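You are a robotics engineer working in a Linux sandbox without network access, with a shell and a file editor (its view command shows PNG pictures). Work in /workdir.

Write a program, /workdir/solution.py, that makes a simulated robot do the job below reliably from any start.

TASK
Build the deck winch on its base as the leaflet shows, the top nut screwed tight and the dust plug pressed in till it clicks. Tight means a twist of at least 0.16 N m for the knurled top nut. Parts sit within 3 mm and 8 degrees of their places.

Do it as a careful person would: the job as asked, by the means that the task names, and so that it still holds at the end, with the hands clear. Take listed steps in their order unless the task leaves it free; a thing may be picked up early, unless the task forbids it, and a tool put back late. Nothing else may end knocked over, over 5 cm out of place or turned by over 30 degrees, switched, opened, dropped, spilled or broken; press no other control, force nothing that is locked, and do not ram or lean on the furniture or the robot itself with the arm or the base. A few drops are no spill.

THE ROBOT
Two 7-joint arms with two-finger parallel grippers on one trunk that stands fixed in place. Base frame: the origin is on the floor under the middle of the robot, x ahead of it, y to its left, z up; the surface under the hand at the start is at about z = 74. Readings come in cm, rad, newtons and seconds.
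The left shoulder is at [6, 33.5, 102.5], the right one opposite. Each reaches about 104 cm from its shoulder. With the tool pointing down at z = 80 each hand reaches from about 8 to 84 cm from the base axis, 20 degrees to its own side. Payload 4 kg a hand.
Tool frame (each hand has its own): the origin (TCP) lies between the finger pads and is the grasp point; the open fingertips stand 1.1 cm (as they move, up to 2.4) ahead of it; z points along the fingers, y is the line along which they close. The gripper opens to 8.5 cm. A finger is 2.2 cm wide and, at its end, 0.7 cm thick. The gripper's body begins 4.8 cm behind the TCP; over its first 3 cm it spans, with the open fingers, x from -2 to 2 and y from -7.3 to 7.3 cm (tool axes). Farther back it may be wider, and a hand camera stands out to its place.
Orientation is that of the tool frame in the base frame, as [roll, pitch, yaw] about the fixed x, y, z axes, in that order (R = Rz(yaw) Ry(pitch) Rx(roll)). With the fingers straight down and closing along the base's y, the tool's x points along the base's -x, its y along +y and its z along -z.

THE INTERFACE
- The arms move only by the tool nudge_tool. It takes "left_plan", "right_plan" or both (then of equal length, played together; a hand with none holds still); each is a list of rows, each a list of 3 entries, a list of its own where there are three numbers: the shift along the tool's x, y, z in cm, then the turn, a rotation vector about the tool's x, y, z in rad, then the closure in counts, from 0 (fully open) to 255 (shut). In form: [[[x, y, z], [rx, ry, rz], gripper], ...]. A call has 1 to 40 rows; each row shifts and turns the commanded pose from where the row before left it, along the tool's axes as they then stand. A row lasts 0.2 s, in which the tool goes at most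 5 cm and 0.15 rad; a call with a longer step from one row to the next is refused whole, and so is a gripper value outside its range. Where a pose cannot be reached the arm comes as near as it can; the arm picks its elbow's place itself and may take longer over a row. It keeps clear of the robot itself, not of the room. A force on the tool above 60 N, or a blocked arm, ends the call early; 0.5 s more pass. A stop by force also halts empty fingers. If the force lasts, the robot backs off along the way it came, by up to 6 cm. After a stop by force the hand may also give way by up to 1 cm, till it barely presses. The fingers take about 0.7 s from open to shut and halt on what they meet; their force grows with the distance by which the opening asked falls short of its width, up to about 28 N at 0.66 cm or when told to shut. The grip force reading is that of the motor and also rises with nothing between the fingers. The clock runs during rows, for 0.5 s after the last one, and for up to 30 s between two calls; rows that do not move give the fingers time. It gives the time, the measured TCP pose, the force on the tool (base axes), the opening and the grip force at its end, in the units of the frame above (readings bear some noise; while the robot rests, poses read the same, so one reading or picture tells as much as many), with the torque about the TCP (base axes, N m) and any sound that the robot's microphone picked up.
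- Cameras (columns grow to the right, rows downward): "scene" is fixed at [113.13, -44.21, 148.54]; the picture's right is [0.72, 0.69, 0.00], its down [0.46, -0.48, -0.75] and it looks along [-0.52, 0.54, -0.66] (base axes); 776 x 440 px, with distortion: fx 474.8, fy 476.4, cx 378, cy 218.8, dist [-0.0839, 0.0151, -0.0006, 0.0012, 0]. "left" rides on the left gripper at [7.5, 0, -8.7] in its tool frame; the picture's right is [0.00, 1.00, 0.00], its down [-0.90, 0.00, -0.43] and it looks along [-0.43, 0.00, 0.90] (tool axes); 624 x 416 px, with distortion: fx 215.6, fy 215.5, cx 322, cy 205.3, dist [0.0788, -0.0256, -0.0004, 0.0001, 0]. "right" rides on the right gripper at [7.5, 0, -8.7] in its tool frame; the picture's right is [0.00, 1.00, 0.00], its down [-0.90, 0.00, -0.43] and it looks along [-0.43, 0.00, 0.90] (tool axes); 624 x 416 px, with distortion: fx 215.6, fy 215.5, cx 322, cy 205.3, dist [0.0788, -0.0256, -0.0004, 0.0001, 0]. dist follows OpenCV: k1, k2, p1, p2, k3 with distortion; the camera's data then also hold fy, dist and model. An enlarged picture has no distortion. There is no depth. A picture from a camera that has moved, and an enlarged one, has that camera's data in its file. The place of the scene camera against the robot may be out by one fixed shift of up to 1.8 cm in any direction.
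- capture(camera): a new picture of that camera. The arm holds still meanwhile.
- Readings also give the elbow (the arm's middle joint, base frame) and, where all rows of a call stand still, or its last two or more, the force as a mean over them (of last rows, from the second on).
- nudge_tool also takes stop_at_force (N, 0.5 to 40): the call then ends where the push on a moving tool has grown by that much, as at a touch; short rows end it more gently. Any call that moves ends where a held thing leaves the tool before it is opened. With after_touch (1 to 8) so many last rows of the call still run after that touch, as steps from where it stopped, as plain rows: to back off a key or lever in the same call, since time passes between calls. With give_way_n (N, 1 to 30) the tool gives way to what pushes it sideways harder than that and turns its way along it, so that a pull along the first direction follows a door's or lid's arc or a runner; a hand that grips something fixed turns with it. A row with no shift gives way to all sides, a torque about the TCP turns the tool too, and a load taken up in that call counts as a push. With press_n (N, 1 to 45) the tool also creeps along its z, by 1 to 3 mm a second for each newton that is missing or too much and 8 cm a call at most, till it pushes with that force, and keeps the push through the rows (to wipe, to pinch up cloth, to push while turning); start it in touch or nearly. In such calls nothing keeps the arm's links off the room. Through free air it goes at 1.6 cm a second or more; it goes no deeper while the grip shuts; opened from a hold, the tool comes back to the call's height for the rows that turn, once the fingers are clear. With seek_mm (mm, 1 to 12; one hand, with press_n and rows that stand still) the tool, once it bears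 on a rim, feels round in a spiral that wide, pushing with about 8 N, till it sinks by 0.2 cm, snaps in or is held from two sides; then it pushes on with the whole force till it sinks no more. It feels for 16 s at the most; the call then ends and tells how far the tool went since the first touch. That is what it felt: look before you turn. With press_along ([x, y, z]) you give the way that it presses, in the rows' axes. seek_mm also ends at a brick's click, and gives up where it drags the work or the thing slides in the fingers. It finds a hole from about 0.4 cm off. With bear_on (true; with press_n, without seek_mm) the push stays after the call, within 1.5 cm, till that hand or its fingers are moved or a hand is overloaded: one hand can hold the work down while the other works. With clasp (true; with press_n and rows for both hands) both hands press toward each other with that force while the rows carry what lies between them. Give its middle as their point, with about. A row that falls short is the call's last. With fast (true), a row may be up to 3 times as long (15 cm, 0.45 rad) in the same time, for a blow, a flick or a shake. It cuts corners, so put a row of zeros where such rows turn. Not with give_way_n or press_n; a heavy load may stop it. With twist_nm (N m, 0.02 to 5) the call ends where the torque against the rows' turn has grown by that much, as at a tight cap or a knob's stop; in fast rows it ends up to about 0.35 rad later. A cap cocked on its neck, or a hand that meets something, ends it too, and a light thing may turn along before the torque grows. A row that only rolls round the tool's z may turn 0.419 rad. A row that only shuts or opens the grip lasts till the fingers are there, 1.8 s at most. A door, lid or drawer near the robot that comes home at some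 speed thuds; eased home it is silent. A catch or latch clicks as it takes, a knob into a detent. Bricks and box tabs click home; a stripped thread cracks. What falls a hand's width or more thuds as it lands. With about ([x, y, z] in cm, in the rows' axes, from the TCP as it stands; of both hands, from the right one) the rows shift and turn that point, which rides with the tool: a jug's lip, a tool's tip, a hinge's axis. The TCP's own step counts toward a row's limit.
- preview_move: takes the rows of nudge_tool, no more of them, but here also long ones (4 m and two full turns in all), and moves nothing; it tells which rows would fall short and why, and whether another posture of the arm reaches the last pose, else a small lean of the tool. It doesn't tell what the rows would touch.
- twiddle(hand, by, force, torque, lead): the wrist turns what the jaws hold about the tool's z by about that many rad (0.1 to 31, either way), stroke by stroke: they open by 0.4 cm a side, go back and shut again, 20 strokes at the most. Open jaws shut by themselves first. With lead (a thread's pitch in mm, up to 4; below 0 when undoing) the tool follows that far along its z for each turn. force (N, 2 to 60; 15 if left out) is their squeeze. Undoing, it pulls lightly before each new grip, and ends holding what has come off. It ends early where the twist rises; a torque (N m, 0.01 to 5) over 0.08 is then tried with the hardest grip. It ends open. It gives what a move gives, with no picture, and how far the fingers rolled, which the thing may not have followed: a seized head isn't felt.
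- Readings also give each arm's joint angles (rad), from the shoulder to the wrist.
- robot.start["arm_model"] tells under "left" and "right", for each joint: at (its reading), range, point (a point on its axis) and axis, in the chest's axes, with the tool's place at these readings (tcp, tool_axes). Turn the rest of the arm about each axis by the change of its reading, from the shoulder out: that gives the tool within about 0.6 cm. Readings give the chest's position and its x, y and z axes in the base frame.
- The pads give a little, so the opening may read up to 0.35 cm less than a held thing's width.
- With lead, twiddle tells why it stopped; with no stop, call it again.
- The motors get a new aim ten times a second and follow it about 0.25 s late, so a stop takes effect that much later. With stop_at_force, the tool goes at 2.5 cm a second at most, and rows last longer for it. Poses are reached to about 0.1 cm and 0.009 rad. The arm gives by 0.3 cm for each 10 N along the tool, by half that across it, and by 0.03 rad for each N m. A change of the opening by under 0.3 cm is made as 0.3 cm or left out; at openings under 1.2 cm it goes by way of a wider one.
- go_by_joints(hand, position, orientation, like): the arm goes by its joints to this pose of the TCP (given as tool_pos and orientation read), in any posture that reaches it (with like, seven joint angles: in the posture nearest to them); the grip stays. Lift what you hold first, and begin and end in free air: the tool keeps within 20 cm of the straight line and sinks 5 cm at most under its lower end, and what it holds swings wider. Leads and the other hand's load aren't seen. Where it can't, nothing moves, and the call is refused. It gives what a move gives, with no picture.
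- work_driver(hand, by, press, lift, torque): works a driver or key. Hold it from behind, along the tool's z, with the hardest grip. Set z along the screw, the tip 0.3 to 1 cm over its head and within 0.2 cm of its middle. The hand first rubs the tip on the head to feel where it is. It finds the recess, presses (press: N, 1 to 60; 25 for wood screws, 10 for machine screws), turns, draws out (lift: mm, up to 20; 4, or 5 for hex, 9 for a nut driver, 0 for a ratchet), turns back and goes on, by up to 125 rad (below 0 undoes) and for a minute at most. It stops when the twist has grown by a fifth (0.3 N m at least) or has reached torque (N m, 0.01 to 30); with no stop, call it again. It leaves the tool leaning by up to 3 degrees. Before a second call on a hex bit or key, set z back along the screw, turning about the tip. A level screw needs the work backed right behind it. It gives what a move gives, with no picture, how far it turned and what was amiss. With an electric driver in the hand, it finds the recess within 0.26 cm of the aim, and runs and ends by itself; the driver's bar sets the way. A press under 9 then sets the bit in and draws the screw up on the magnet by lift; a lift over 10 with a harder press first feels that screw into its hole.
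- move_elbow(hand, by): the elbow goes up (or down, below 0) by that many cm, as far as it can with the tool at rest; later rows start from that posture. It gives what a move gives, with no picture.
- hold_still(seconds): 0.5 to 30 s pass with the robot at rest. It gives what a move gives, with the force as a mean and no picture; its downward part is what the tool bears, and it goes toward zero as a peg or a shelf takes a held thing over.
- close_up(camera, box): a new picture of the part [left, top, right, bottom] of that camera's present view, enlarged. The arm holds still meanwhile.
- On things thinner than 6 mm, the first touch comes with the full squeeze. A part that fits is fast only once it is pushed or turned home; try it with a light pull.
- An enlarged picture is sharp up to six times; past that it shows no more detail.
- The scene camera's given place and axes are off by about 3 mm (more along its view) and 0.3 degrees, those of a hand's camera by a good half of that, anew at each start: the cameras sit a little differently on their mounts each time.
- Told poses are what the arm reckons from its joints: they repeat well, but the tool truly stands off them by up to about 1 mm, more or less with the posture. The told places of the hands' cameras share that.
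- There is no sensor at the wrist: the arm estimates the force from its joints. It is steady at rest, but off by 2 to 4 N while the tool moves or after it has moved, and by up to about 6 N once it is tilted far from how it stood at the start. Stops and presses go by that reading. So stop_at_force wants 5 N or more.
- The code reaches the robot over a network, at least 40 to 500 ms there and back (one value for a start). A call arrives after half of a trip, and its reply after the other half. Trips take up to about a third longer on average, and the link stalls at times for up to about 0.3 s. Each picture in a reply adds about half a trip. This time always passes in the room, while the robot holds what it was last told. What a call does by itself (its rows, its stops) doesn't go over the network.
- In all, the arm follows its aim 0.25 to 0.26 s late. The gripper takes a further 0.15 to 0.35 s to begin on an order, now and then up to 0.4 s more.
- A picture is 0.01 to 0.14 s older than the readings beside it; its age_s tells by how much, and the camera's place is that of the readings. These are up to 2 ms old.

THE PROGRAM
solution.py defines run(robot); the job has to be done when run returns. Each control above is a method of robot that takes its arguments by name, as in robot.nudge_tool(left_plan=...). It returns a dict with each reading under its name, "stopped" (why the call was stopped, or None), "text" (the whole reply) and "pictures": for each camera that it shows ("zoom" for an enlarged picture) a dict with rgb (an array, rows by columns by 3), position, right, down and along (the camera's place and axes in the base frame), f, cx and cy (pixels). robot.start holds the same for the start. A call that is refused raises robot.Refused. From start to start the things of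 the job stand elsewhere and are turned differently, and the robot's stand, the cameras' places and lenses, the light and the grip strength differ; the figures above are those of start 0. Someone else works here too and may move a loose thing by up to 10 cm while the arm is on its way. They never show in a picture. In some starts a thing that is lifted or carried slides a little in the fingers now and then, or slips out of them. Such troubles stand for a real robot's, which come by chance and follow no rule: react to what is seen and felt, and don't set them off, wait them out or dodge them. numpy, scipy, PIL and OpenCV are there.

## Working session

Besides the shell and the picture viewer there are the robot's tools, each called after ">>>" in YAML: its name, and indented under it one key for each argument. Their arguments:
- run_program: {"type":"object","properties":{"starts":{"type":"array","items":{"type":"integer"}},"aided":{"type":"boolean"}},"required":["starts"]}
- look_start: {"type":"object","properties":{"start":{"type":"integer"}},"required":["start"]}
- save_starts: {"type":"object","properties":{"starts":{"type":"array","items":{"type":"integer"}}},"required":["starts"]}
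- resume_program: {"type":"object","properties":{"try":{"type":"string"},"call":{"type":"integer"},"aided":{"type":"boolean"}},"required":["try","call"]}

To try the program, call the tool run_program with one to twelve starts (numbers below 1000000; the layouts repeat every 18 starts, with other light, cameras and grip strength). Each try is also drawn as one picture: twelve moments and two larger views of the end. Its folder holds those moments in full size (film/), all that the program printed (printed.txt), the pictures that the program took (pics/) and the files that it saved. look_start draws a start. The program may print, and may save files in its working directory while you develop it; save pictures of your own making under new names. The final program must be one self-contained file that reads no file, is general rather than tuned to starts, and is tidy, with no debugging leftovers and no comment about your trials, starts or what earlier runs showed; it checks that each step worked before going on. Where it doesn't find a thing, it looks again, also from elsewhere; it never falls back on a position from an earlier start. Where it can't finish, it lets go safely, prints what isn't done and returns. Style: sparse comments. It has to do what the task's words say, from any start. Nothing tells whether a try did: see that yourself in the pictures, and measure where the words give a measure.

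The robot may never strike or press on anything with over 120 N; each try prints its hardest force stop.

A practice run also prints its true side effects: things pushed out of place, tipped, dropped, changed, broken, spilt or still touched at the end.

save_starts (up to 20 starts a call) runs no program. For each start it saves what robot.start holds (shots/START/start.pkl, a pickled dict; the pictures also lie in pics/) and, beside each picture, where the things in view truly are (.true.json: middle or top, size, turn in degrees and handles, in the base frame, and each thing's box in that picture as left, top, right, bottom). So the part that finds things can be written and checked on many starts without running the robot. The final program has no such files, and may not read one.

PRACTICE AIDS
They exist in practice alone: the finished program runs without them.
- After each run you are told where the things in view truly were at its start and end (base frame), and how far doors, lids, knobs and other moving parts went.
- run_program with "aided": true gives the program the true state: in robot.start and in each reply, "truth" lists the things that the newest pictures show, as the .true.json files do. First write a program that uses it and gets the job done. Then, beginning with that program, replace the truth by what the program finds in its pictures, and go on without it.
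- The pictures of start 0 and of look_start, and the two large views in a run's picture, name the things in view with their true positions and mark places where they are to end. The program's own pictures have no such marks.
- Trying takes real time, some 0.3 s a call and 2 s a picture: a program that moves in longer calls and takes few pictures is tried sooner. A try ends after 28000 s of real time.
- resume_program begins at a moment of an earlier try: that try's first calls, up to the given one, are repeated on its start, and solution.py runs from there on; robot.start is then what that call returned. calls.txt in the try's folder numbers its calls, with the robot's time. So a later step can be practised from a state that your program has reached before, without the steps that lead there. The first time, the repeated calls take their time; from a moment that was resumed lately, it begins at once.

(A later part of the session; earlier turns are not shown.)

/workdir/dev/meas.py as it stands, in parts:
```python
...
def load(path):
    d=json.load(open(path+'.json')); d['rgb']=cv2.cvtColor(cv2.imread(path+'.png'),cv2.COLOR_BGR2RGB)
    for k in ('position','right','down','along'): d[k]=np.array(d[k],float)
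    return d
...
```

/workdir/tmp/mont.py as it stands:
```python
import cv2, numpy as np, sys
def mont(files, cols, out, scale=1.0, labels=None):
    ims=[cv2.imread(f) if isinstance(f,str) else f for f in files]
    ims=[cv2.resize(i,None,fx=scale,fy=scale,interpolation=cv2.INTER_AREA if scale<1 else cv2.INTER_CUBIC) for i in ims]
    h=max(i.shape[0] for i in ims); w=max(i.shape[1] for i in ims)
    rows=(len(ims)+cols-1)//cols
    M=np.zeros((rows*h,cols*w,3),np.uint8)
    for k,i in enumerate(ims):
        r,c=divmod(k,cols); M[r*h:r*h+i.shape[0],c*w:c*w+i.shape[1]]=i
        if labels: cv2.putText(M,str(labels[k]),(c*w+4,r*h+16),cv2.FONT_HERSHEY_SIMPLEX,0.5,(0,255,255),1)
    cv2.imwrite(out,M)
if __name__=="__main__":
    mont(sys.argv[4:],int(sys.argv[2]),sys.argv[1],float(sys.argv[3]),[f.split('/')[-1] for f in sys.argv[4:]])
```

```bash
cd /workdir && cat dev/p1_shapes.py
```

```text
"""Builds the deck winch as its leaflet shows. Lengths in cm, angles in rad."""
import itertools
import math

import cv2
import numpy as np

EX, EY, EZ = np.eye(3)
ZERO = np.zeros(3)
DOWN = np.diag([-1.0, 1.0, -1.0])
DEG = math.pi / 180
SIDE = {"left": 1, "right": -1}


class Trouble(Exception):
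    """A step went wrong in a way that another attempt may mend."""


class GiveUp(Exception):
    """The job cannot be finished."""


def norm(v):
    return float(np.linalg.norm(v))


def rot(vector):
    return cv2.Rodrigues(np.asarray(vector, float))[0]


def rotvec(R):
    v = np.array([R[2, 1] - R[1, 2], R[0, 2] - R[2, 0], R[1, 0] - R[0, 1]]) / 2
    return v * math.atan2(norm(v), (np.trace(R) - 1) / 2) / max(norm(v), 1e-12)


def attitude(yaw, tilt):
    """Tool axes with the jaws' line level; a positive tilt lifts the camera's side."""
    return rot(EZ * yaw) @ DOWN @ rot(EY * tilt)


def wrap(angle):
    return (angle + math.pi) % (2 * math.pi) - math.pi


class Frame:
    def __init__(self, o, R=np.eye(3)):
        self.o, self.R = np.array(o, float), R

    def __call__(self, points):
        return np.asarray(points, float) @ self.R.T + self.o

    def __matmul__(self, other):
        return Frame(self(other.o), self.R @ other.R)

    def inverse(self):
        return Frame(-self.R.T @ self.o, self.R.T)

    def moved(self, shift, turn=ZERO):
        return Frame(self.o + shift, rot(turn) @ self.R)


def circle(x, y, z, r, gap=0.09):
    """Points on a level circle, and the tangents there."""
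    a = np.linspace(0, 2 * math.pi, int(np.clip(2 * math.pi * r / gap, 24, 90)), endpoint=False)
    return (np.c_[x + r * np.cos(a), y + r * np.sin(a), z + 0 * a], np.c_[-np.sin(a), np.cos(a), 0 * a])


def line(a, b, n):
    a, b = np.array(a, float), np.array(b, float)
    return a + np.linspace(0.06, 0.94, n)[:, None] * (b - a), np.tile((b - a) / norm(b - a), (n, 1))


def joined(edges):
    return np.concatenate([e[0] for e in edges]), np.concatenate([e[1] for e in edges])


class Turned:
    """A turned shape: its outline as (radius, height) and the rims that show as edges."""
    RES = 0.02

    def __init__(self, outline, rims, extra=()):
        self.outline = np.array(outline, float)
        self.radius, self.height = self.outline.max(0)
        self.rims = joined([circle(0, 0, z, r) for r, z in rims] + list(extra))
        body = np.zeros((int(self.height / self.RES) + 8, int(self.radius / self.RES) + 8), np.uint8)
        both = np.where(self.outline[:, :1] == 0, self.outline - [1, 0], self.outline)
        cv2.fillPoly(body, [np.round(both / self.RES + [0, 3]).astype(np.int32)], 1)
        self.body = cv2.erode(body, np.ones((5, 5), np.uint8))

    def hides(self, points, eye):
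        rays = eye - points
        rays /= np.linalg.norm(rays, axis=1, keepdims=True)
        steps = np.linspace(0.25, 1, 60) ** 3 * math.hypot(2 * self.radius, self.height)
        q = points[:, None] + rays[:, None] * steps[:, None]
        i = np.clip(q[..., 2] / self.RES + 3.5, 0, self.body.shape[0] - 1).astype(int)
        j = np.minimum(np.hypot(q[..., 0], q[..., 1]) / self.RES + 0.5, self.body.shape[1] - 1).astype(int)
        return self.body[i, j].any(1)

    def edges(self, eye):
        edges, far = [self.rims], math.hypot(eye[0], eye[1])
        for (r, z0), (r1, z1) in zip(self.outline, self.outline[1:]):
            if r == r1 and z1 - z0 > 0.6 and 0 < r < far:
                for s in (-1, 1):
                    a = math.atan2(eye[1], eye[0]) + s * math.acos(r / far)
                    x, y = r * math.cos(a), r * math.sin(a)
                    edges.append(line((x, y, z0), (x, y, z1), int(min(z1 - z0, 3) * 7 * far / norm(eye)) + 2))
        points, tangents = joined(edges)
        seen = ~self.hides(points, eye)
        return points[seen], tangents[seen]


class Wires:
    def __init__(self, edges):
        self.all = joined(edges)

    def edges(self, eye):
        return self.all


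class Part(Turned):
    """spot: (height, inner, outer radius) of a face in the part's colour; grip: (width, lowest pad height)."""

    def __init__(self, name, outline, rims, colour, spot, grip, two_way=False):
        super().__init__(outline, rims)
        self.name, self.colour, self.spot, self.two_way = name, colour, spot, two_way
        self.width, self.grip_height = grip


def ring(bore, radius, height):
    return [(bore, 0), (radius, 0), (radius, height), (bore, height)]


PIN = Part("gear pin", [(0, 0), (0.3, 0), (0.4, 0.1), (0.4, 2.4), (0.3, 2.5), (0, 2.5)],
           [(0.3, 2.5), (0.4, 2.4), (0.4, 0.1), (0.3, 0)], "bare", (2.5, 0, 0.33), (0.8, 1.3), True)
GEAR = Part("gear", ring(0.43, 1.16, 1.2), [(0.43, 1.2), (0.43, 1.2), (1.16, 1.2), (1.4, 1.2), (0.43, 0)],
            "brass", (1.2, 0.5, 1.2), (2.8, 0.2), True)
WASHER = Part("thrust washer", ring(1.25, 2.2, 0.4), [(1.25, 0.4), (2.2, 0.4), (1.25, 0), (2.2, 0)],
              "red", (0.4, 1.3, 2.15), (4.4, 0.06), True)
BEARING = Part("roller bearing",
               [(1.37, 0), (1.68, 0), (1.8, 0.12), (1.8, 1.68), (1.68, 1.8), (1.37, 1.8), (1.25, 1.68), (1.25, 0.12)],
               [(1.25, 1.68), (1.37, 1.8), (1.68, 1.8), (1.8, 1.68), (1.8, 0.12), (1.25, 0.12), (1.37, 0), (1.68, 0)],
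               "black", (1.8, 1.3, 1.75), (3.6, 0.3), True)
SPACER = Part("bearing spacer", ring(1.25, 1.75, 1.2), [(1.25, 1.2), (1.75, 1.2), (1.25, 0), (1.75, 0)],
              "white", (1.2, 1.3, 1.7), (3.5, 0.2), True)
SHAFT = Part("drive shaft", [(0, 0), (0.7, 0), (0.7, 5.0), (1.1, 5.0), (1.1, 6.4), (0.6, 6.4), (0.6, 5.4), (0, 5.4)],
             [(1.06, 6.4), (0.62, 6.4), (1.1, 5.0), (0.7, 0)], "bare", (6.4, 0.65, 1.05), (2.2, 4.9))
DRUM = Part("drum", [(4.8, 0), (5.3, 0), (5.3, 1.5), (5.0, 2.1), (2.5, 3.5), (2.5, 5.1), (2.9, 5.6), (2.9, 6.87),
                     (2.82, 6.95), (1.87, 6.95), (1.87, 2), (4.8, 1.5)],
            [(1.87, 6.95), (2.82, 6.95), (2.9, 6.87), (5.0, 2.1)], "bare", (2.1, 3.4, 4.8), (5.8, 5.2))
NUT = Part("top nut", [(1.225, 0), (2.0, 0), (2.25, 0.2), (2.25, 1.2), (2.0, 1.4), (1.225, 1.4)],
           [(1.225, 1.4), (2.0, 1.4), (2.25, 1.2), (1.225, 0), (2.25, 0.2)], "brass", (1.4, 1.3, 2.0), (4.5, 0.25), True)
PLUG = Part("dust plug", [(0, 0), (0.55, 0), (0.55, 1.0), (1.25, 1.0), (1.25, 1.8), (0, 1.8)],
            [(1.25, 1.75), (1.25, 1.0), (0.55, 0)], "black", (1.8, 0, 1.2), (2.5, 0.95))
COUNTS = {PIN: 2, GEAR: 2, WASHER: 1, BEARING: 2, SPACER: 1, SHAFT: 1, DRUM: 1, NUT: 1, PLUG: 1}

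PLATE, DISC, COLLAR, POST, PIN_CIRCLE = 1.5, 2.7, 4.3, 10.8, 3.1
SIGNS = list(itertools.product((-1, 1), repeat=2))
BASE = Turned(
    [(0, 0), (5.5, 0), (5.5, DISC - 0.2), (5.3, DISC), (1.6, DISC), (1.6, COLLAR), (1.2, COLLAR), (1.2, POST - 0.12),
     (1.08, POST), (0, POST)], [(5.3, DISC), (1.08, POST), (0.82, POST)],
    [circle(x * a, y * b, z + 0.03, r) for x, y in SIGNS for a, b, z in ((3.6, 2.6, DISC), (5.8, 5.8, PLATE))
     for r in (0.175, 0.38)] + [circle(0, y * PIN_CIRCLE, DISC, 0.43, 0.05) for y in (-1, 1)])

# The leaflet's frame lies mid-way along its foot, with x pointing to the reader.
SHEET_HALF, SHEET_RUN, SHEET_TOP, SHEET_DEPTH = 21.0, 13.6, 26.5, 19.3
SHEET = Wires([line((0, -SHEET_HALF, 0.1), (0, SHEET_HALF, 0.1), 60),
               line((-SHEET_RUN, -SHEET_HALF, SHEET_TOP), (-SHEET_RUN, SHEET_HALF, SHEET_TOP), 20)]
              + [line((0, y, 0.1), (-SHEET_RUN, y, SHEET_TOP), 40) for y in (-SHEET_HALF, SHEET_HALF)])

OPEN = 8.53


def tip_ahead(width):
    """How far the fingertips stand ahead of the TCP at an opening."""
    return math.sqrt(5.75 ** 2 - (3.7 - (OPEN - width) / 2) ** 2) - 3.3


def hand_boxes(width):
    """The hand as (low, high) corners in the tool frame; the pads come first."""
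    h, t = width / 2, tip_ahead(width)
    finger = [(1.1, h, h + 0.7, t - 3.75, t), (0.85, h + 0.7, h + 1.4, t - 3.75, t - 0.7),
              (1.4, h + 0.1, h + 2.0, t - 5.2, t - 3.6), (1.4, h + 1.4, h + 3.2, t - 10, t - 4.1)]
    for k in (0.2, 0.5, 0.8):
        y, z = (h + 0.75) * (1 - k) + 1.32 * k, (t - 4.44) * (1 - k) - 7.75 * k
        finger.append((1.95, y - 0.75, y + 0.9, z - 0.9, z + 0.9))
    boxes = [((-x, min(s * y0, s * y1), z0), (x, max(s * y0, s * y1), z1))
             for x, y0, y1, z0, z1 in finger for s in (-1, 1)]
    boxes += [((-2, -4.4, -9), (2, 4.4, -6.1)), ((-3.2, -2, -9), (3.2, 2, -6.9)), ((-3.8, -4.3, -22), (3.8, 4.3, -8.6)),
              ((-5.3, -1.6, -12.3), (-2.9, 1.6, -8.4)), ((3, -4.6, -16), (7.7, 4.6, -13.3)),
              ((3, -1.3, -12.5), (9.8, 1.3, -8.2))]
    return np.array(boxes, float)


def pad_edges(width):
    h, t, edges = width / 2, tip_ahead(width), []
    for s in (-1, 1):
        edges += [line((-1.1, s * h, t - 0.7), (-1.1, s * h, t - 3.7), 25),
                  line((-0.55, s * h, t), (0.55, s * h, t), 12),
                  line((0.97, s * (h + 0.1), t - 0.14), (0.97, s * (h + 0.6), t - 0.14), 25),
                  line((1.1, s * (h + 0.7), t - 0.5), (1.1, s * (h + 0.7), t - 3.7), 20),
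                  line((1.1, s * (h + 0.2), t - 3.75), (1.1, s * (h + 0.7), t - 3.75), 15)]
    return Wires(edges)
```

```bash
cd /workdir && cat dev/p2_vision.py dev/p3_survey.py
```

```text
# ---------------------------------------------------------------- pictures

class View:
    """A picture without distortion, with its camera's frame and the hand that it shows."""

    def __init__(self, picture, camera=None, tool=None, width=OPEN):
        axes = np.stack([picture[k] for k in ("right", "down", "along")], 1)
        self.camera = camera or Frame(picture["position"], axes)
        self.tool, self.width = tool, width
        self.K = np.array([[picture["f"], 0, picture["cx"]], [0, picture.get("fy", picture["f"]), picture["cy"]],
                           [0, 0, 1.0]])
        rgb = np.asarray(picture["rgb"], np.float32)[..., :3]
        self.valid = np.ones(rgb.shape[:2], np.float32)
        if picture.get("dist") is not None:
            dist = np.array(picture["dist"], float)
            rgb, self.valid = cv2.undistort(rgb, self.K, dist), cv2.undistort(self.valid, self.K, dist)
        self.valid = cv2.erode((self.valid > 0.99).astype(np.float32), np.ones((5, 5)), borderValue=0)
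        self.rgb = cv2.GaussianBlur(rgb, (0, 0), 0.8)
        root = np.sqrt(self.rgb + 10)
        self.slopes = [cv2.Sobel(root, -1, *d, ksize=3, scale=1 / 8) for d in ((1, 0), (0, 1))]
        self.grain = float(np.median(np.linalg.norm(self.slopes[0], axis=2)[self.valid > 0]))
        self.masks = {}

    def pixels(self, points):
        q = (np.asarray(points) - self.camera.o) @ self.camera.R @ self.K.T
        return q[..., :2] / np.maximum(q[..., 2:], 0.5)

    def scale(self, point):
        """Pixels to the cm at a point."""
        return self.K[0, 0] / max(float((point - self.camera.o) @ self.camera.R[:, 2]), 0.5)

    @staticmethod
    def read(image, uv):
        flat = np.clip(uv, -9, 9999).astype(np.float32).reshape(len(uv), -1, 2)
        return cv2.remap(image, flat, None, cv2.INTER_LINEAR).reshape(uv.shape[:-1] + image.shape[2:])

    def sees(self, points, margin=0.06):
        seen = self.read(self.valid, self.pixels(points)) > 0.99
        if self.tool is not None:
            local = self.tool.inverse()
            start, boxes = local(points)[:, None], hand_boxes(self.width)[:-2]
            ray = local(self.camera.o) - start + 1e-9
            a, b = (boxes[:, 0] - margin - start) / ray, (boxes[:, 1] + margin - start) / ray
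            seen &= ~(np.maximum(np.minimum(a, b).max(2), 0) < np.minimum(np.maximum(a, b).min(2), 1)).any(1)
        return seen

    def mask(self, name):
        """Where the picture has a kind of colour, judged against the green bench top."""
        if not self.masks:
            r, g, b = np.moveaxis(self.rgb + 6, 2, 0)
            green = (g > 1.13 * r) & (g > 0.93 * b) & (self.valid > 0)
            top = np.median(self.rgb[green] + 6, 0) if green.mean() > 0.02 else np.array([100, 138, 124])
            red, blue, light = np.log(r / g * top[1] / top[0]), np.log(b / g * top[1] / top[2]), g / top[1]
            bench = (red < 0.15) & (red > -0.25) & (abs(blue) < 0.16) & (light > 0.45) & (light < 1.6)
            free = self.valid.copy()
            for box in [] if self.tool is None else hand_boxes(self.width)[:-2] + [[-0.25], [0.25]]:
                corners = self.pixels(self.tool(list(itertools.product(*box.T))))
                cv2.fillConvexPoly(free, cv2.convexHull(np.clip(corners, -3e3, 3e3).astype(np.int32)), 0)
            kinds = {"bench": bench, "bare": ~bench & (blue > -0.08), "red": red > 0.95,
                     "black": (light < 0.62) & (blue > -0.07) & (red < 0.6) & ~bench,
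                     "white": ~bench & (light > 0.9) & (blue > -0.02) & (red < 0.6),
                     "brass": (red < 0.95) & ((blue < -0.3) | (blue < -0.12) & (g > 235))}
            self.masks = {k: m.astype(np.float32) * free for k, m in kinds.items()}
            self.masks["free"] = free
        return self.masks[name]

    def profiles(self, points, tangents, reach):
        """Normals of the model's edges, and offsets and strengths of the picture's edges along them."""
        uv = self.pixels(points)
        along = self.pixels(points + 0.01 * tangents) - uv
        along /= np.linalg.norm(along, axis=1, keepdims=True) + 1e-12
        normal = along[:, ::-1] * [1, -1]
        offsets = np.arange(-reach - 1, reach + 2.0)
        at = uv[:, None] + normal[:, None] * offsets[:, None]
        gx, gy = (self.read(s, at) for s in self.slopes)
        across, askew = (np.linalg.norm(gx * d[:, None, :1] + gy * d[:, None, 1:], axis=2) for d in (normal, along))
        a, b, c = across[:, :-2], across[:, 1:-1], across[:, 2:]
        clear = np.maximum(b - 1.5 * askew[:, 1:-1] - self.grain, 0)
        strength = (b > a) * (b >= c) * clear / (clear + 0.06) * (self.read(self.valid, at[:, 1:-1]) > 0.99)
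        return normal, offsets[1:-1] + np.clip((a - c) / (2 * (a - 2 * b + c) - 1e-9), -0.5, 0.5), strength


def shifts(*directions):
    return [(np.array(d, float), ZERO) for d in directions]


FLAT = shifts(EX, EY)
SPIN = [(ZERO, EZ * 0.2)]


def fit(views, shape, frame, moves, reach, stiffness=0.0, margin=0.06):
    """Moves a shape till its edges lie on the pictures' edges; gives its frame and the share of edges met.

    moves are (shift, turn) pairs; the first two are searched within reach, the rest only refined.
    """
    support, total = 0.0, np.zeros(len(moves))
    for coarse in (True, False):
        rows = []
        for view in views:
            points, tangents = shape.edges(frame.inverse()(view.camera.o))
            points, tangents = frame(points), tangents @ frame.R.T
            seen = view.sees(points, margin) if len(points) else np.zeros(0, bool)
            if seen.sum() < max(12, 0.2 * len(seen)):
                continue
            points, tangents, scale = points[seen], tangents[seen], view.scale(frame.o)
            blur = max(1.2, scale * reach / 14) if coarse else 1.5
            span = int(min(scale * reach * 1.5, 150) + 3 * blur) if coarse else 6
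            normal, offset, strength = view.profiles(points, tangents, span)
            gains = [((view.pixels(points + 0.01 * (v + np.cross(w, points - frame.o))) - view.pixels(points))
                      * normal).sum(1) / 0.01 for v, w in moves]
            rows.append((np.stack(gains, 1), offset, strength, blur, span))
        if not rows:
            return frame, 0.0
        step = np.zeros(len(moves))
        if coarse:
            ticks = np.linspace(-reach, reach, 29)
            grid = np.array(list(itertools.product(ticks, ticks)))
            score = -1e-3 * (grid ** 2).sum(1)
            for gain, _, strength, blur, span in rows:
                gaps = np.arange(2 * span + 1)
                bell = np.exp(-0.5 * ((gaps[:, None] - gaps) / blur) ** 2).astype(np.float32)
                spread = np.minimum(strength @ bell, 1)
                index = np.clip(np.round(gain[:, :2] @ grid.T).astype(int) + span, 0, 2 * span)
                score = score + np.take_along_axis(spread, index, 1).sum(0)
            step[:2] = grid[score.argmax()]
        for share in (1, 1, 0.7, 0.7, 0.4, 0.4, 0.2, 0, 0):
            lhs, rhs, met = np.diag(stiffness + np.full(len(moves), 1.0)), -stiffness * (total + step), []
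            for gain, offset, strength, blur, _ in rows:
                miss = offset - (gain @ step)[:, None]
                weight = strength * np.exp(-0.5 * (miss / (1 + share * (1.3 * blur - 1))) ** 2)
                pick = np.arange(len(gain)), weight.argmax(1)
                lhs += (gain.T * weight[pick]) @ gain
                rhs = rhs + (gain.T * weight[pick]) @ miss[pick]
                met.append(weight[pick])
            step += np.linalg.solve(lhs, rhs)
        total += step
        support = float(np.concatenate(met).mean())
        frame = frame.moved(step @ np.array([m[0] for m in moves]), step @ np.array([m[1] for m in moves]))
    return frame, support


# ---------------------------------------------------------------- finding things

CELL = 0.2


class Raster:
    """A level grid over the bench; rows run along x, columns along y."""

    def __init__(self, low, high):
        self.low = np.array(low, float)
        self.shape = tuple(int(n) for n in np.ceil((np.array(high) - self.low) / CELL))
        self.xy = self.low + CELL * np.moveaxis(np.indices(self.shape), 0, 2)

    def warp(self, view, image, z):
        axes = np.stack([EY * CELL, EX * CELL, np.r_[self.low, z] - view.camera.o], 1)
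        return cv2.warpPerspective(image, view.K @ view.camera.R.T @ axes, self.shape[::-1],
                                   flags=cv2.INTER_LINEAR | cv2.WARP_INVERSE_MAP)

    def share(self, views, colour, z):
        """For each cell at height z, how much of what sees it sees that colour; -1 where nothing does."""
        hits, looks = np.zeros((2,) + self.shape, np.float32)
        for view in views:
            along = view.camera.R[:, 2]
            depth = self.xy @ along[:2] + z * along[2] - view.camera.o @ along
            weight = ((depth > 3) * np.minimum(view.K[0, 0] / np.maximum(depth, 3), 20) ** 2).astype(np.float32)
            hits += weight * self.warp(view, view.mask(colour), z)
            looks += weight * self.warp(view, view.mask("free"), z)
        return np.where(looks > 4, hits / np.maximum(looks, 4), -1)

    def peaks(self, score, floor, apart):
        score = score.copy()
        while score.max() > floor:
            i, j = np.unravel_index(score.argmax(), score.shape)
            yield self.xy[i, j], float(score[i, j])
            cv2.circle(score, (int(j), int(i)), int(apart / CELL), floor, -1)


def ring_mean(share, inner, outer):
    """The mean of a share over a ring about each cell, and how much of that ring was seen."""
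    n = int(outer / CELL) + 1
    r = np.hypot(*np.mgrid[-n:n + 1, -n:n + 1]) * CELL
    kernel = (np.clip((outer - r) / CELL + 0.5, 0, 1) * np.clip((r - inner) / CELL + 0.5 + (inner == 0), 0, 1))
    kernel = (kernel / kernel.sum()).astype(np.float32)
    total, seen = (cv2.filter2D(m.astype(np.float32), -1, kernel, borderType=cv2.BORDER_CONSTANT)
                   for m in (np.maximum(share, 0), share >= 0))
    return total / np.maximum(seen, 0.4)


def sharpest(views, point, n):
    seeing = [v for v in views if v.sees(np.array([point]))[0]]
    return sorted(seeing, key=lambda v: -v.scale(point))[:n]


def find_leaflet(views, raster, level):
    """Its foot is a straight white edge on the bench, with bare bench before it and at both its ends."""
    white, bench = (cv2.resize(np.maximum(raster.share(views, c, level + 0.3), 0), None, fx=0.25, fy=0.25,
                               interpolation=cv2.INTER_AREA) for c in ("white", "bench"))
    i, j = np.mgrid[-32:33, -32:33] * 4 * CELL
    best = 0.0, None
    for yaw in np.arange(0, 360, 3) * DEG:
        x, y = i * math.cos(yaw) + j * math.sin(yaw), abs(j * math.cos(yaw) - i * math.sin(yaw))
        inside, front = (x < 0) & (x > -2.4) & (y < SHEET_HALF), (x > 0) & (x < 2.4) & (y < SHEET_HALF)
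        ends = (abs(x) < 2) & (y > SHEET_HALF) & (y < SHEET_HALF + 2.5)
        score = sum(cv2.filter2D(m, -1, (w * k / k.sum()).astype(np.float32), borderType=cv2.BORDER_CONSTANT)
                    for m, k, w in ((white, inside, 0.6), (bench, front, 0.3), (bench, ends, 0.1)))
        if score.max() > best[0]:
            cell = np.array(np.unravel_index(score.argmax(), score.shape))
            best = float(score.max()), Frame(np.r_[raster.low + (4 * cell + 1.5) * CELL, level], rot(EZ * yaw))
    if best[0] < 0.65:
        return None
    wide = [v for v in views if v.K[0, 0] < 300]
    frame = fit(wide, SHEET, best[1], FLAT + [(ZERO, EZ * 0.05)], 1.5)[0]
    return frame


def find_base(views, raster, level):
    share = raster.share(views, "brass", level + DISC)
    score = ring_mean(share, 0, 5.3) - ring_mean(share, 5.8, 8)
    for xy, _ in raster.peaks(score, 0.4, 6):
        near = sharpest(views, np.r_[xy, level + DISC], 6)
        tries = [fit(near[:2], BASE, Frame(np.r_[xy, level], rot(EZ * yaw)), FLAT + SPIN, 0.8)
                 for yaw in np.arange(0, 180, 6) * DEG]
        frame = max(tries, key=lambda t: t[1])[0]
        frame, support = fit(near, BASE, frame, FLAT + SPIN + shifts(EZ), 0.3)
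        if support > 0.3:
            return frame
    return None


def standing_parts(views, raster, part, level, limit):
    """Places where the pictures look like that part standing at a level, as (merit, frame)."""
    z, inner, outer = part.spot
    share = raster.share(views, part.colour, level + z)
    edge = part.radius if part is DRUM else max(r for r, h in part.outline if h > z - 0.3)
    score = ring_mean(share, inner, outer) - ring_mean(share, edge + 0.25, edge + 0.9)
    if inner > 1 and part is not DRUM:
        score -= 0.5 * ring_mean(share, 0, inner - 0.5)
    found = []
    for xy, look in itertools.islice(raster.peaks(score, 0.25, part.radius + 0.4), limit):
        frame = Frame(np.r_[xy, level])
        frame, support = fit(sharpest(views, frame.o + EZ * z, 4), part, frame, FLAT, 0.5 + 0.1 * part.radius)
        found.append((look, support, frame))
    return found
```

```bash
cd /workdir && cat dev/off.py dev/collect.py tmp/ik.py; cat tmp/t4.py
```

```text
import glob, json, pickle, sys, time
sys.path.insert(0,'/workdir/tmp'); sys.path.insert(0,'/workdir/dev')
for _f in sorted(glob.glob('/workdir/dev/p[0-9]_*.py')): exec(compile(open(_f).read(),_f,'exec'))
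from meas import load
from mont import mont
np.set_printoptions(precision=3, suppress=True, linewidth=170)
def euler(o): return rot(EZ*o[2])@rot(EY*o[1])@rot(EX*o[0])
_a=np.array([-.4302,0,.9027]); _a/=norm(_a)
def nominal(h): return Frame([7.507,0,-8.709 if h=='left' else -8.752],np.stack([EY,np.cross(_a,EY),_a],1))
def shots(run):
    log=pickle.load(open(run+'/log.pkl','rb')); files=sorted(glob.glob(run+'/pics/*.png'))[3:]; out=[]; last=None
    for n,k,r,p in log:
        if 'left_tool_pos' in r: last=r
        if p:
            h=k['camera']; f=files.pop(0)
            out.append(dict(h=h,pic=load(f[:-4]),box=k.get('box'),tool=None if h=='scene' else Frame(last[h+'_tool_pos'],euler(last[h+'_orientation'])),w=last.get(h+'_grip_width'),f=f))
    return out
def overlay(v,shape,frame,margin=0.06,gamma=1,col=(0,0,255),im=None,k=1):
    if im is None: im=cv2.resize(cv2.cvtColor((255*(np.clip(v.rgb,0,255)/255)**gamma).astype(np.uint8),cv2.COLOR_RGB2BGR),None,fx=k,fy=k,interpolation=cv2.INTER_CUBIC)
    P=frame(shape.edges(frame.inverse()(v.camera.o))[0]); P=P[v.sees(P,margin)]
    for u in (v.pixels(P)+.5)*k-.5: cv2.circle(im,(int(round(u[0])),int(round(u[1]))),1,col,-1)
    return im
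RUNS={int(d.split('start')[1])%18:d for d in glob.glob('/workdir/runs/007_*')+glob.glob('/workdir/runs/019_*')+glob.glob('/workdir/runs/020_*')}
def truth(s):
    T={}
    for f in glob.glob(f'/workdir/shots/{s%18}/pics/*.true.json'):
        for t in json.load(open(f))['things']: T[(t['name'],tuple(t['centre']))]=t
    return list(T.values())
def bgr(v,gamma=1): return cv2.cvtColor((255*(np.clip(v.rgb,0,255)/255)**gamma).astype(np.uint8),cv2.COLOR_RGB2BGR)
def survey_views(s):
    S=shots(RUNS[s]); M={}; V=[]
    for sh in S:
        if sh['box'] and sh['box'][1]==190:
            m=nominal(sh['h']); v=View(sh['pic'],m,None)
            fr,sup=max([fit([v],pad_edges(OPEN),Frame(m.R[:,2]*d),shifts(*m.R.T),0.5) for d in (-.6,-.3,0,.3,.6)],key=lambda a:a[1])
            M[sh['h']]=m.moved(-fr.o)
    for sh in S:
        if not(sh['box'] and sh['box'][1]>150):
            v=View(sh['pic'],sh['tool']@M[sh['h']],sh['tool']); v.h=sh['h']; V.append(v)
    return V
def run(robot):
    b = Bot(robot)
    for h, s in (("left", 1), ("right", -1)):
        p, _ = b.pose(h)
        b.go(h, [p[0], p[1], max(p[2], 106)], ori(0), say=False)
        b.go(h, [45.5, 37 * s, 106], ori(25 * s), say=False)
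    for h, s in (("left", 1), ("right", -1)):
        first = True
        for x, y, yaw, tilt in ((45.5, 37, 25, 0), (45.5, 12, 0, 0), (55, 12, 90, 10), (63, 12, 180, 25), (63, 37, 180, 25), (55, 37, 100, 10), (45.5, 37, 25, 0)):
            b.go(h, [x, y * s, 106], ori(yaw * s, tilt), say=False)
            if tilt == 10 or (yaw == 25 and not first): continue
            b.call("hold_still", seconds=0.5)
            b.cam(h)
            b.call("close_up", camera=h, box=[187, 50, 457, 230])
            if yaw == 180 and y == 12:
                b.call("close_up", camera=h, box=[192, 190, 452, 340])
                b.jaw(h, 165); b.call("hold_still", seconds=0.5)
                b.call("close_up", camera=h, box=[232, 205, 412, 325])
                b.jaw(h, 0)
            first = False
    b.save()
import pickle, numpy as np
from scipy.spatial.transform import Rotation as Rot
np.set_printoptions(precision=3, suppress=True, linewidth=160)
st=pickle.load(open('/workdir/shots/0/start.pkl','rb'))
def fk(h,q):
    m=st['arm_model'][h]; R=np.eye(3); t=np.array(st['chest position'],float); pts=[]; ax=[]
    for i in range(7):
        a=np.array(m['axis'][i]); a/=np.linalg.norm(a); p=np.array(m['point'][i])
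        pts.append(R@p+t); ax.append(R@a)
        Q=Rot.from_rotvec(a*(q[i]-m['at'][i])).as_matrix()
        t=t+R@(p-Q@p); R=R@Q
    return R@np.array(m['tcp'])+t, R@np.array(m['tool_axes']).T, np.array(pts), np.array(ax)
def step(h,q,p,R,W):
    for _ in range(4):
        P,Q,pts,ax=fk(h,q)
        J=np.r_[np.cross(ax,P-pts).T/100,ax.T]; e=np.r_[(p-P)/100,Rot.from_matrix(R@Q.T).as_rotvec()]
        q=q+W*(J.T@np.linalg.solve((J*W)@J.T+1e-6*np.eye(6),e))
    return q
for run in ('003','005','006'):
    log=pickle.load(open(f'/workdir/runs/{run}_start0/log.pkl','rb'))
    prev=st
    for n,k,r,p in log:
        if n!='nudge_tool': continue
        for h in ('left','right'):
            rows=k.get(h+'_plan')
            if not rows or len(rows)<3: continue
            q=np.array(prev[h+'_joint angles']); P,Q,_,_=fk(h,q)
            for d,rv,g in rows:
                for _ in range(2):
                    P=P+Q@np.array(d)/2*(1 if _==0 else 0)*2; Q=Q@Rot.from_rotvec(np.array(rv)*(1 if _==0 else 0)).as_matrix()
                    q=step(h,q,P,Q,np.ones(7))
            qq=np.array(r[h+'_joint angles']); F=fk(h,qq)
            print(run,h,len(rows),qq,'dq',q-qq,'fk',F[0]-r[h+'_tool_pos'])
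        prev=r
exec(open('/workdir/dev/off.py').read())
R=Raster((20,-66),(106,66))
NAMES={'gear pin':PIN,'winch gear':GEAR,'roller bearing':BEARING,'thrust washer':WASHER,'bearing spacer':SPACER,'winch drum':DRUM,'drive shaft':SHAFT,'knurled top nut':NUT,'dust plug':PLUG}
out={}
for s in map(int,sys.argv[1:]) if len(sys.argv)>1 else range(18):
    t=time.time(); V=survey_views(s); T=truth(s); t1=time.time()
    L=find_leaflet(V,R,74); t2=time.time(); B=find_base(V,R,74); t3=time.time()
    yaw=lambda f: round(math.degrees(math.atan2(f.R[1,0],f.R[0,0])),1)
    print(s,'leaflet',None if L is None else (L([-9.65,0,0])[:2].round(1),yaw(L)),[(t['centre'][:2],t['yaw']-90) for t in T if 'leaf' in t['name']],'base',None if B is None else (B.o,yaw(B)),np.round([t1-t,t2-t1,t3-t2],1))
    out[s]=(L,B)
pickle.dump({s:[None if f is None else (f.o,f.R) for f in v] for s,v in out.items()},open('/workdir/tmp/fixed.pkl','wb'))
```

```bash
cd /workdir && cat dev/x_base.py dev/x_phys.py; cat tmp/t5.py tmp/t7.py tmp/t8.py; python3 - <<'E'
import json,glob
T=json.load(open('/workdir/shots/0/pics/000_scene.true.json')) if glob.glob('/workdir/shots/0/pics/000_scene.true.json') else None
print(glob.glob('/workdir/shots/0/pics/*'))
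for t in T['things']: print(t)
E
```

```text
import math, pickle, time
import numpy as np
from scipy.spatial.transform import Rotation as Rot
np.set_printoptions(precision=3, suppress=True, linewidth=160)
DOWN = np.diag([-1.0, 1.0, -1.0])
def rz(a): return Rot.from_euler("z", a).as_matrix()
def ry(a): return Rot.from_euler("y", a).as_matrix()
def ori(yaw, tilt=0.0):
    return rz(math.radians(yaw)) @ DOWN @ ry(math.radians(tilt))
class Bot:
    def __init__(s, robot):
        s.r = robot; s.last = robot.start; s.grip = {"left": 0, "right": 0}; s.log = []; s.meas = True
        s.cmd = {h: s.pose(h) for h in ("left", "right")}
    def pose(s, h):
        return np.array(s.last[h + "_tool_pos"], float), Rot.from_euler("xyz", s.last[h + "_orientation"]).as_matrix()
    def call(s, name, **k):
        r = getattr(s.r, name)(**k)
        if "left_tool_pos" in r: s.last = r
        s.log.append((name, k, {a: b for a, b in r.items() if a != "pictures"}, {c: {a: b for a, b in p.items() if a != "rgb"} for c, p in r.get("pictures", {}).items()}))
        return r
    def rows(s, h, p, R, step=4.0, turn=0.13, frm=None):
        p0, R0 = frm or (s.pose(h) if s.meas else s.cmd[h])
        p = np.array(p, float)
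        rv = Rot.from_matrix(R0.T @ R).as_rotvec()
        n = max(1, int(math.ceil(max(np.linalg.norm(p - p0) / step, np.linalg.norm(rv) / turn))))
        out = []
        for i in range(n):
            Ri = R0 @ Rot.from_rotvec(rv * i / n).as_matrix()
            out.append([list(map(float, Ri.T @ (p - p0) / n)), list(map(float, rv / n)), s.grip[h]])
        return out
    def go(s, h, p, R, step=4.0, say=True, **k):
        rows = s.rows(h, p, R, step)
        for i in range(0, len(rows), 40):
            r = s.call("nudge_tool", **{h + "_plan": rows[i:i + 40]}, **k)
            if r["stopped"]: break
        s.cmd[h] = (np.array(p, float), R)
        q, Q = s.pose(h)
        if say: print("go", h, np.array(p), "err", q - p, np.degrees(Rot.from_matrix(Q @ R.T).as_rotvec()), "F", r[h + "_contact_force"], "t", r["clock"], r["stopped"], "J", r[h + "_joint angles"])
        if r["stopped"]: s.cmd[h] = (q, Q)
        return r
    def jaw(s, h, g):
        s.grip[h] = g
        r = s.call("nudge_tool", **{h + "_plan": [[[0, 0, 0], [0, 0, 0], g]]})
        print("jaw", h, g, r[h + "_grip_width"], r[h + "_finger_force"], "t", r["clock"], "F", r[h + "_contact_force"])
        return r
    def cam(s, c):
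        return s.call("capture", camera=c)["pictures"][c]
    def zoom(s, c, pt, half, pic=None):
        pic = pic or s.cam(c)
        d = np.array(pt) - pic["position"]; z = d @ pic["along"]
        u, v = d @ pic["right"] / z, d @ pic["down"] / z
        k = pic["dist"]; r2 = u * u + v * v; g = 1 + k[0] * r2 + k[1] * r2 * r2
        U, V = pic["cx"] + pic["f"] * u * g, pic["cy"] + pic["f"] * v * g
        H, W = pic["rgb"].shape[:2]
        hh = half / z * pic["f"]; hw = hh * W / H
        box = [int(max(0, U - hw)), int(max(0, V - hh)), int(min(W, U + hw)), int(min(H, V + hh))]
        if box[0] >= box[2] - 4 or box[1] >= box[3] - 4: print('out of view'); return None
        return s.call("close_up", camera=c, box=box)["pictures"]["zoom"]
    def save(s):
        pickle.dump(s.log, open("log.pkl", "wb"))
def tip_ahead(width): return math.sqrt(5.75 ** 2 - (3.7 - (8.53 - width) / 2) ** 2) - 3.3
def counts(w): return int(np.clip(round((8.53 - w) / 0.0336), 0, 255))
STILL=lambda g,n:[[[0,0,0],[0,0,0],g]]*n
def brief(h,r): return f"p {np.array(r[h+'_tool_pos'])} F {np.array(r[h+'_contact_force'])} T {np.array(r[h+'_torque'])} w {r[h+'_grip_width']} ff {r[h+'_finger_force']} t {r['clock']} {r['stopped']} " + str({k:v for k,v in r.items() if not k.startswith(('left_','right_','chest','clock','text','pictures','stopped','truth','left joints allow','right joints allow'))})
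class O:
    def __init__(s,yaw,tilt=0): s.yaw,s.tilt=yaw,tilt; s.R=ori0(yaw,tilt)
    def __getitem__(s,i): return s.R[i]
ori0=ori; ori=O
def now(b,h):
    p,R=b.pose(h); yaw=math.degrees(math.atan2(-R[0,1],R[1,1])); j=b.last[h+'_joint angles']
    guess=150-math.degrees(j[6]) if h=='left' else -150+math.degrees(j[6])*SG
    yaw+=360*round((YAW[h]-yaw)/360)
    return O(yaw,math.degrees(math.asin(R[2,0])))
TOP=[89.5]; SG=1; YAW={'left':0,'right':0}
def yrows(b,h,p,o,step):
    p0,R0=b.pose(h); o0=now(b,h); p=np.array(p,float); YAW[h]=o.yaw
    n=max(1,math.ceil(max(np.linalg.norm(p-p0)/step,math.hypot(o.yaw-o0.yaw,o.tilt-o0.tilt)/7.5))); out=[]
    for i in range(1,n+1):
        R=ori0(o0.yaw+(o.yaw-o0.yaw)*i/n,o0.tilt+(o.tilt-o0.tilt)*i/n)
        out.append([list(map(float,R0.T@(p-p0)/n)),list(map(float,Rot.from_matrix(R0.T@R).as_rotvec())),b.grip[h]]); R0=R
    return out
def settle(b,h,p,R,**k):
    if not isinstance(R,O): R=now(b,h)
    rows=yrows(b,h,p,R,k.pop('step',4.0))+STILL(b.grip[h],3)
    for i in range(0,len(rows),40):
        r=b.call('nudge_tool',**{h+'_plan':rows[i:i+40]},**k)
        if r['stopped'] and 'left the tool' in r['stopped']: print(brief(h,r)); b.save(); raise SystemError('lost')
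        if r['stopped']: break
        if any('out of reach' in a for a in r): print(brief(h,r)); b.save(); raise SystemError('reach')
    return r
def tcp(R,xyz,hz,d,w): return np.array(xyz,float)+[0,0,hz]-R[:,2]*(tip_ahead(w)-d)
def pick(b,h,xyz,yaw,tilt,hz,d,w,extra=1.6,look=True):
    R=ori(yaw,tilt); p=tcp(R,xyz,hz,d,w); b.grip[h]=counts(min(w+extra,8.5))
    q,_=b.pose(h)
    settle(b,h,[p[0],p[1],max(min(q[2],96),91)],R)
    settle(b,h,p+[0,0,4],R)
    r=settle(b,h,p,R,step=1,stop_at_force=10); print(' down',brief(h,r),'err',b.pose(h)[0]-p)
    b.jaw(h,255)
    r=settle(b,h,p+[0,0,3],R,step=1); print(' up',brief(h,r))
    if look: b.call('close_up',camera=h,box=[222,170,422,303])
    settle(b,h,[p[0],p[1],TOP[0]],R)
    return (h,tilt,hz,d,w)
def hover(b,hold,xyz,yaw,up=0.6):
    h,tilt,hz,d,w=hold; R=ori(yaw,tilt); p=tcp(R,xyz,hz,d,w)
    settle(b,h,[p[0],p[1],max(TOP[0],p[2]+up+1)],R)
    settle(b,h,p+[0,0,up+1],R,step=3)
    r=settle(b,h,p+[0,0,up],R); print(' hover',brief(h,r),'err',b.pose(h)[0]-p)
    b.call('close_up',camera=h,box=[222,170,422,303])
    return p,R
def sink(b,h,p,R,depth,force=8,step=0.3):
    r=settle(b,h,p-[0,0,depth],R,step=step,stop_at_force=force); print(' sink',brief(h,r),'rel',b.pose(h)[0]-p)
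    return r
def release(b,hold,extra=1.0,up=None):
    h,tilt,hz,d,w=hold; b.jaw(h,counts(w+extra)); p,R=b.pose(h)
    r=settle(b,h,p+[0,0,2],R,step=1); print(' off',brief(h,r))
    b.call('close_up',camera=h,box=[222,170,422,303])
    settle(b,h,[p[0],p[1],up or TOP[0]],R)
def truth(b,name):
    print('   truth',[(t['name'],t['centre'],t['tilt'],t['yaw']) for t in b.call('capture',camera='scene').get('truth',[]) if name in t['name']])
def park(b,h):
    s=1 if h=='left' else -1
    p,R=b.pose(h); settle(b,h,[p[0],p[1],max(p[2],TOP[0])],R); settle(b,h,[52,37*s,106],ori(90*s))
exec(open('/workdir/dev/off.py').read())
M={}
for sh in shots(RUNS[0]):
    if sh['box'] and sh['box'][1]==190:
        m=nominal(sh['h']); v=View(sh['pic'],m,None)
        fr,sup=max([fit([v],pad_edges(OPEN),Frame(m.R[:,2]*d),shifts(*m.R.T),0.5) for d in (-.6,-.3,0,.3,.6)],key=lambda a:a[1]); M[sh['h']]=m.moved(-fr.o)
def runviews(run):
    log=pickle.load(open(run+'/log.pkl','rb')); files=[f for f in sorted(glob.glob(run+'/pics/*.png')) if '/000_' not in f]; last=None
    n=sum(1 for a in log if a[3]); files=files[-n:]
    for n,k,r,p in log:
        if 'left_tool_pos' in r: last=r
        if p:
            h=k['camera']; f=files.pop(0)
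            if h!='scene':
                tool=Frame(last[h+'_tool_pos'],euler(last[h+'_orientation'])); v=View(load(f[:-4]),tool@M[h],tool,last[h+'_grip_width']); v.f=f; v.h=h; yield v
if __name__=='__main__':
  ims=[]
  for run in ('009','010','012','013','014'):
    for v in runviews(f'/workdir/runs/{run}_start0'):
        if norm(v.tool.o[:2]-[68,12])<9:
            fr,sup=fit([v],BASE,Frame([68,12,74]),FLAT+shifts(EZ),0.3)
            print(v.f[14:],v.h,v.tool.o,fr.o-[68,12,74],round(sup,2))
            if v.f[-12:-9] in ('020','074','139','183'): ims.append(overlay(v,BASE,fr,k=1.25))
  mont(ims,2,'tmp/a.png')
__name__='x'
exec(open('/workdir/tmp/t5.py').read())
NAMES={'gear pin':PIN,'winch gear':GEAR,'roller bearing':BEARING,'thrust washer':WASHER,'bearing spacer':SPACER,'winch drum':DRUM,'drive shaft':SHAFT,'knurled top nut':NUT,'dust plug':PLUG}
TT=[(NAMES[t['name']],np.array([*t['centre'][:2],t['foot_top_z'][0]])) for t in truth(0) if t['name'] in NAMES]+[(BEARING,np.array([49.2,20.1,74])),(DRUM,np.array([60,45.4,74]))]
def inhand(run):
    log=pickle.load(open(run+'/log.pkl','rb')); files=[f for f in sorted(glob.glob(run+'/pics/*.png')) if '/000_' not in f]; last=None; held={}
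    n=sum(1 for a in log if a[3]); files=files[-n:]
    for n,k,r,p in log:
        if 'left_tool_pos' in r: last=r
        for h in SIDE:
            if len(k.get(h+'_plan',[]))==1:
                held.pop(h,None)
                if k[h+'_plan'][0][2]==255:
                    tool=Frame(last[h+'_tool_pos'],euler(last[h+'_orientation'])); tip=tool([0,0,1.8])
                    part,o=min(TT,key=lambda a:norm(a[1][:2]-tip[:2])); f=tool.inverse()@Frame(o); f.o[1]=0; held[h]=part,f
        if p:
            h=k['camera']; f=files.pop(0)
            if h in held and last[h+'_grip_width']>.3:
                tool=Frame(last[h+'_tool_pos'],euler(last[h+'_orientation'])); v=View(load(f[:-4]),tool@M[h],tool,last[h+'_grip_width']); v.f=f; yield v,*held[h]
IH=[a for run in ('009','010','012','013','014','015','017') for a in inhand(f'/workdir/runs/{run}_start0')]
if len(sys.argv)>1:
  ims={}
  for v,part,f in sorted(IH,key=lambda a:a[1].name):
    w=v.tool@f; y=v.tool.R[:,1]; x=np.cross(y,-EZ); A=np.stack([x,y,EZ]); g=w([0,0,part.height/2])
    a,sa=fit([v],part,w,shifts(x,y),0.3,margin=-.02); b,sb=fit([v],part,w,shifts(x,y,EZ),0.3,margin=-.02)
    c,sc=fit([v],part,w,shifts(x,y,EZ)+[(np.cross(y*.2,w.o-g),y*.2)],0.3,margin=-.02)
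    print(v.f[14:17],v.f[-12:-9],part.name[-7:].ljust(7),(A@(a.o-w.o))[:2].round(2),round(sa,2),(A@(b.o-w.o)).round(2),round(sb,2),(A@(c.o-w.o)).round(2),round(rotvec(c.R@w.R.T)@y/DEG,1),round(sc,2))
    if part.name not in ims:
        im=overlay(v,part,b,margin=-.02,gamma=.7,k=2 if part is not DRUM else 1.2); u=((v.pixels(g)+.5)*(2 if part is not DRUM else 1.2)).astype(int); im=cv2.copyMakeBorder(im,300,300,300,300,0); ims[part.name]=im[u[1]+50:u[1]+550,u[0]+50:u[0]+550]
  mont(list(ims.values()),3,'tmp/a.png')
import sys; sys.argv=sys.argv[:1]
exec(open('/workdir/tmp/t7.py').read())
def chamf(b,r,h,c,ci): return [(b+ci,0),(r-c,0),(r,c),(r,h-c),(r-c,h),(b+ci,h),(b,h-ci),(b,ci)]
def test(part,label,outline,rims=None):
    t=Turned(outline,rims or outline); res=[]
    for v,p,f in IH:
        if p is part:
            w=v.tool@f; y=v.tool.R[:,1]; x=np.cross(y,-EZ); A=np.stack([x,y,EZ]); g=w([0,0,part.height/2])
            c,sc=fit([v],t,w,shifts(x,y,EZ)+[(np.cross(y*.2,w.o-g),y*.2)],0.3,margin=-.02)
            res.append([*(A@(c.o-w.o)),rotvec(c.R@w.R.T)@y/DEG,sc])
    print(part.name,label,np.mean(res,0).round(2),np.std(res,0).round(2))
for c,ci in((.05,.05),(.08,.08),(.1,.1),(.12,.12)): test(WASHER,(c,ci),chamf(1.25,2.2,.4,c,ci)); test(SPACER,(c,ci),chamf(1.25,1.75,1.2,c,ci))
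for b in (1.24,1.26,1.28): test(WASHER,b,chamf(b,2.2,.4,.08,.08));test(SPACER,b,chamf(b,1.75,1.2,.1,.1)); test(BEARING,b,chamf(b,1.8,1.8,.12,.12))
for z0 in (.9,1.0):
  for c in (.12,.15,.2):
    o=[(0,0),(.55,0),(.55,z0),(1.25,z0),(1.25,1.8-c),(1.25-c,1.8),(0,1.8)]; test(PLUG,(z0,c),o,o[3:6])
for c in (.06,.1):
  for r in (1.08,1.1):
    o=[(0,0),(.7-c,0),(.7,c),(.7,5),(r,5),(r,6.4-c),(r-c,6.4),(.6,6.4),(.6,5.4),(0,5.4)]; test(SHAFT,(c,r),o,o[1:3]+o[4:8])
for r,f in ((2.2,2.0),(2.22,2.0),(2.25,2.0)):
    o=[(1.225,0),(f,0),(r,.2),(r,1.2),(f,1.4),(1.225,1.4)]; test(NUT,(r,f),o)
for c in (.08,.1,.12): o=[(0,0),(.4-c,0),(.4,c),(.4,2.5-c),(.4-c,2.5),(0,2.5)]; test(PIN,c,o,o[1:5])
['/workdir/shots/0/pics/000_scene.png', '/workdir/shots/0/pics/000_left.json', '/workdir/shots/0/pics/000_left.png', '/workdir/shots/0/pics/000_scene.json', '/workdir/shots/0/pics/000_scene.true.json', '/workdir/shots/0/pics/000_right.true.json', '/workdir/shots/0/pics/000_right.png', '/workdir/shots/0/pics/000_left.true.json', '/workdir/shots/0/pics/000_right.json']
{'name': 'gear pin', 'centre': [60.4, 13.0, 75.2], 'size': [0.8, 0.8, 2.5], 'yaw': 134.0, 'tilt': 0, 'foot_top_z': [74.0, 76.5], 'box': [380, 229, 384, 237]}
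{'name': 'winch gear', 'centre': [56.1, 4.2, 74.6], 'size': [2.8, 2.8, 1.2], 'yaw': 3.0, 'tilt': 0, 'foot_top_z': [74.0, 75.2], 'box': [334, 240, 347, 253]}
{'name': 'roller bearing', 'centre': [92.2, 3.6, 74.9], 'size': [3.6, 3.6, 1.8], 'yaw': 159.0, 'tilt': 0, 'foot_top_z': [74.0, 75.8], 'box': [462, 333, 484, 356]}
{'name': 'gear pin', 'centre': [65.9, -9.6, 75.2], 'size': [0.8, 0.8, 2.5], 'yaw': -78.0, 'tilt': 0, 'foot_top_z': [74.0, 76.5], 'box': [320, 299, 325, 310]}
{'name': 'winch gear', 'centre': [60.9, -10.7, 74.6], 'size': [2.8, 2.8, 1.2], 'yaw': 66.0, 'tilt': 0, 'foot_top_z': [74.0, 75.2], 'box': [294, 289, 309, 304]}
{'name': 'roller bearing', 'centre': [56.8, 20.1, 74.9], 'size': [3.6, 3.6, 1.8], 'yaw': -126.0, 'tilt': 0, 'foot_top_z': [74.0, 75.8], 'box': [383, 205, 399, 221]}
{'name': 'thrust washer', 'centre': [66.0, -18.0, 75.0], 'size': [4.4, 4.4, 0.4], 'yaw': 90.0, 'tilt': 0, 'foot_top_z': [74.8, 75.2], 'box': [276, 322, 301, 343]}
{'name': 'bearing spacer', 'centre': [82.9, -14.0, 74.6], 'size': [3.5, 3.5, 1.2], 'yaw': 80.0, 'tilt': 0, 'foot_top_z': [74.0, 75.2], 'box': [358, 366, 379, 388]}
{'name': 'winch drum', 'centre': [59.7, 45.2, 77.5], 'size': [10.6, 10.6, 7.0], 'yaw': -123.0, 'tilt': 0, 'foot_top_z': [74.0, 80.9], 'box': [443, 148, 485, 189]}
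{'name': 'drive shaft', 'centre': [76.1, 14.3, 77.2], 'size': [2.2, 2.2, 6.4], 'yaw': 97.0, 'tilt': 0, 'foot_top_z': [74.0, 80.4], 'box': [436, 245, 448, 273]}
{'name': 'knurled top nut', 'centre': [71.4, 23.0, 74.7], 'size': [4.5, 4.5, 1.4], 'yaw': 117.0, 'tilt': 0, 'foot_top_z': [74.0, 75.4], 'box': [438, 229, 459, 246]}
{'name': 'dust plug', 'centre': [53.4, -0.5, 74.9], 'size': [2.5, 2.5, 1.8], 'yaw': -100.0, 'tilt': 0, 'foot_top_z': [74.0, 75.8], 'box': [310, 244, 321, 255]}
{'name': 'winch leaflet', 'centre': [34.4, 7.4, 87.3], 'size': [42.0, 19.3, 26.5], 'yaw': 83.0, 'tilt': 0, 'foot_top_z': [74.0, 100.5], 'box': [172, 68, 381, 259]}
{'name': 'glove box', 'centre': [29.0, -38.0, 77.0], 'size': [20.0, 11.0, 6.0], 'yaw': 93.0, 'tilt': 0, 'foot_top_z': [74.0, 80.0], 'box': [35, 230, 161, 332]}
```

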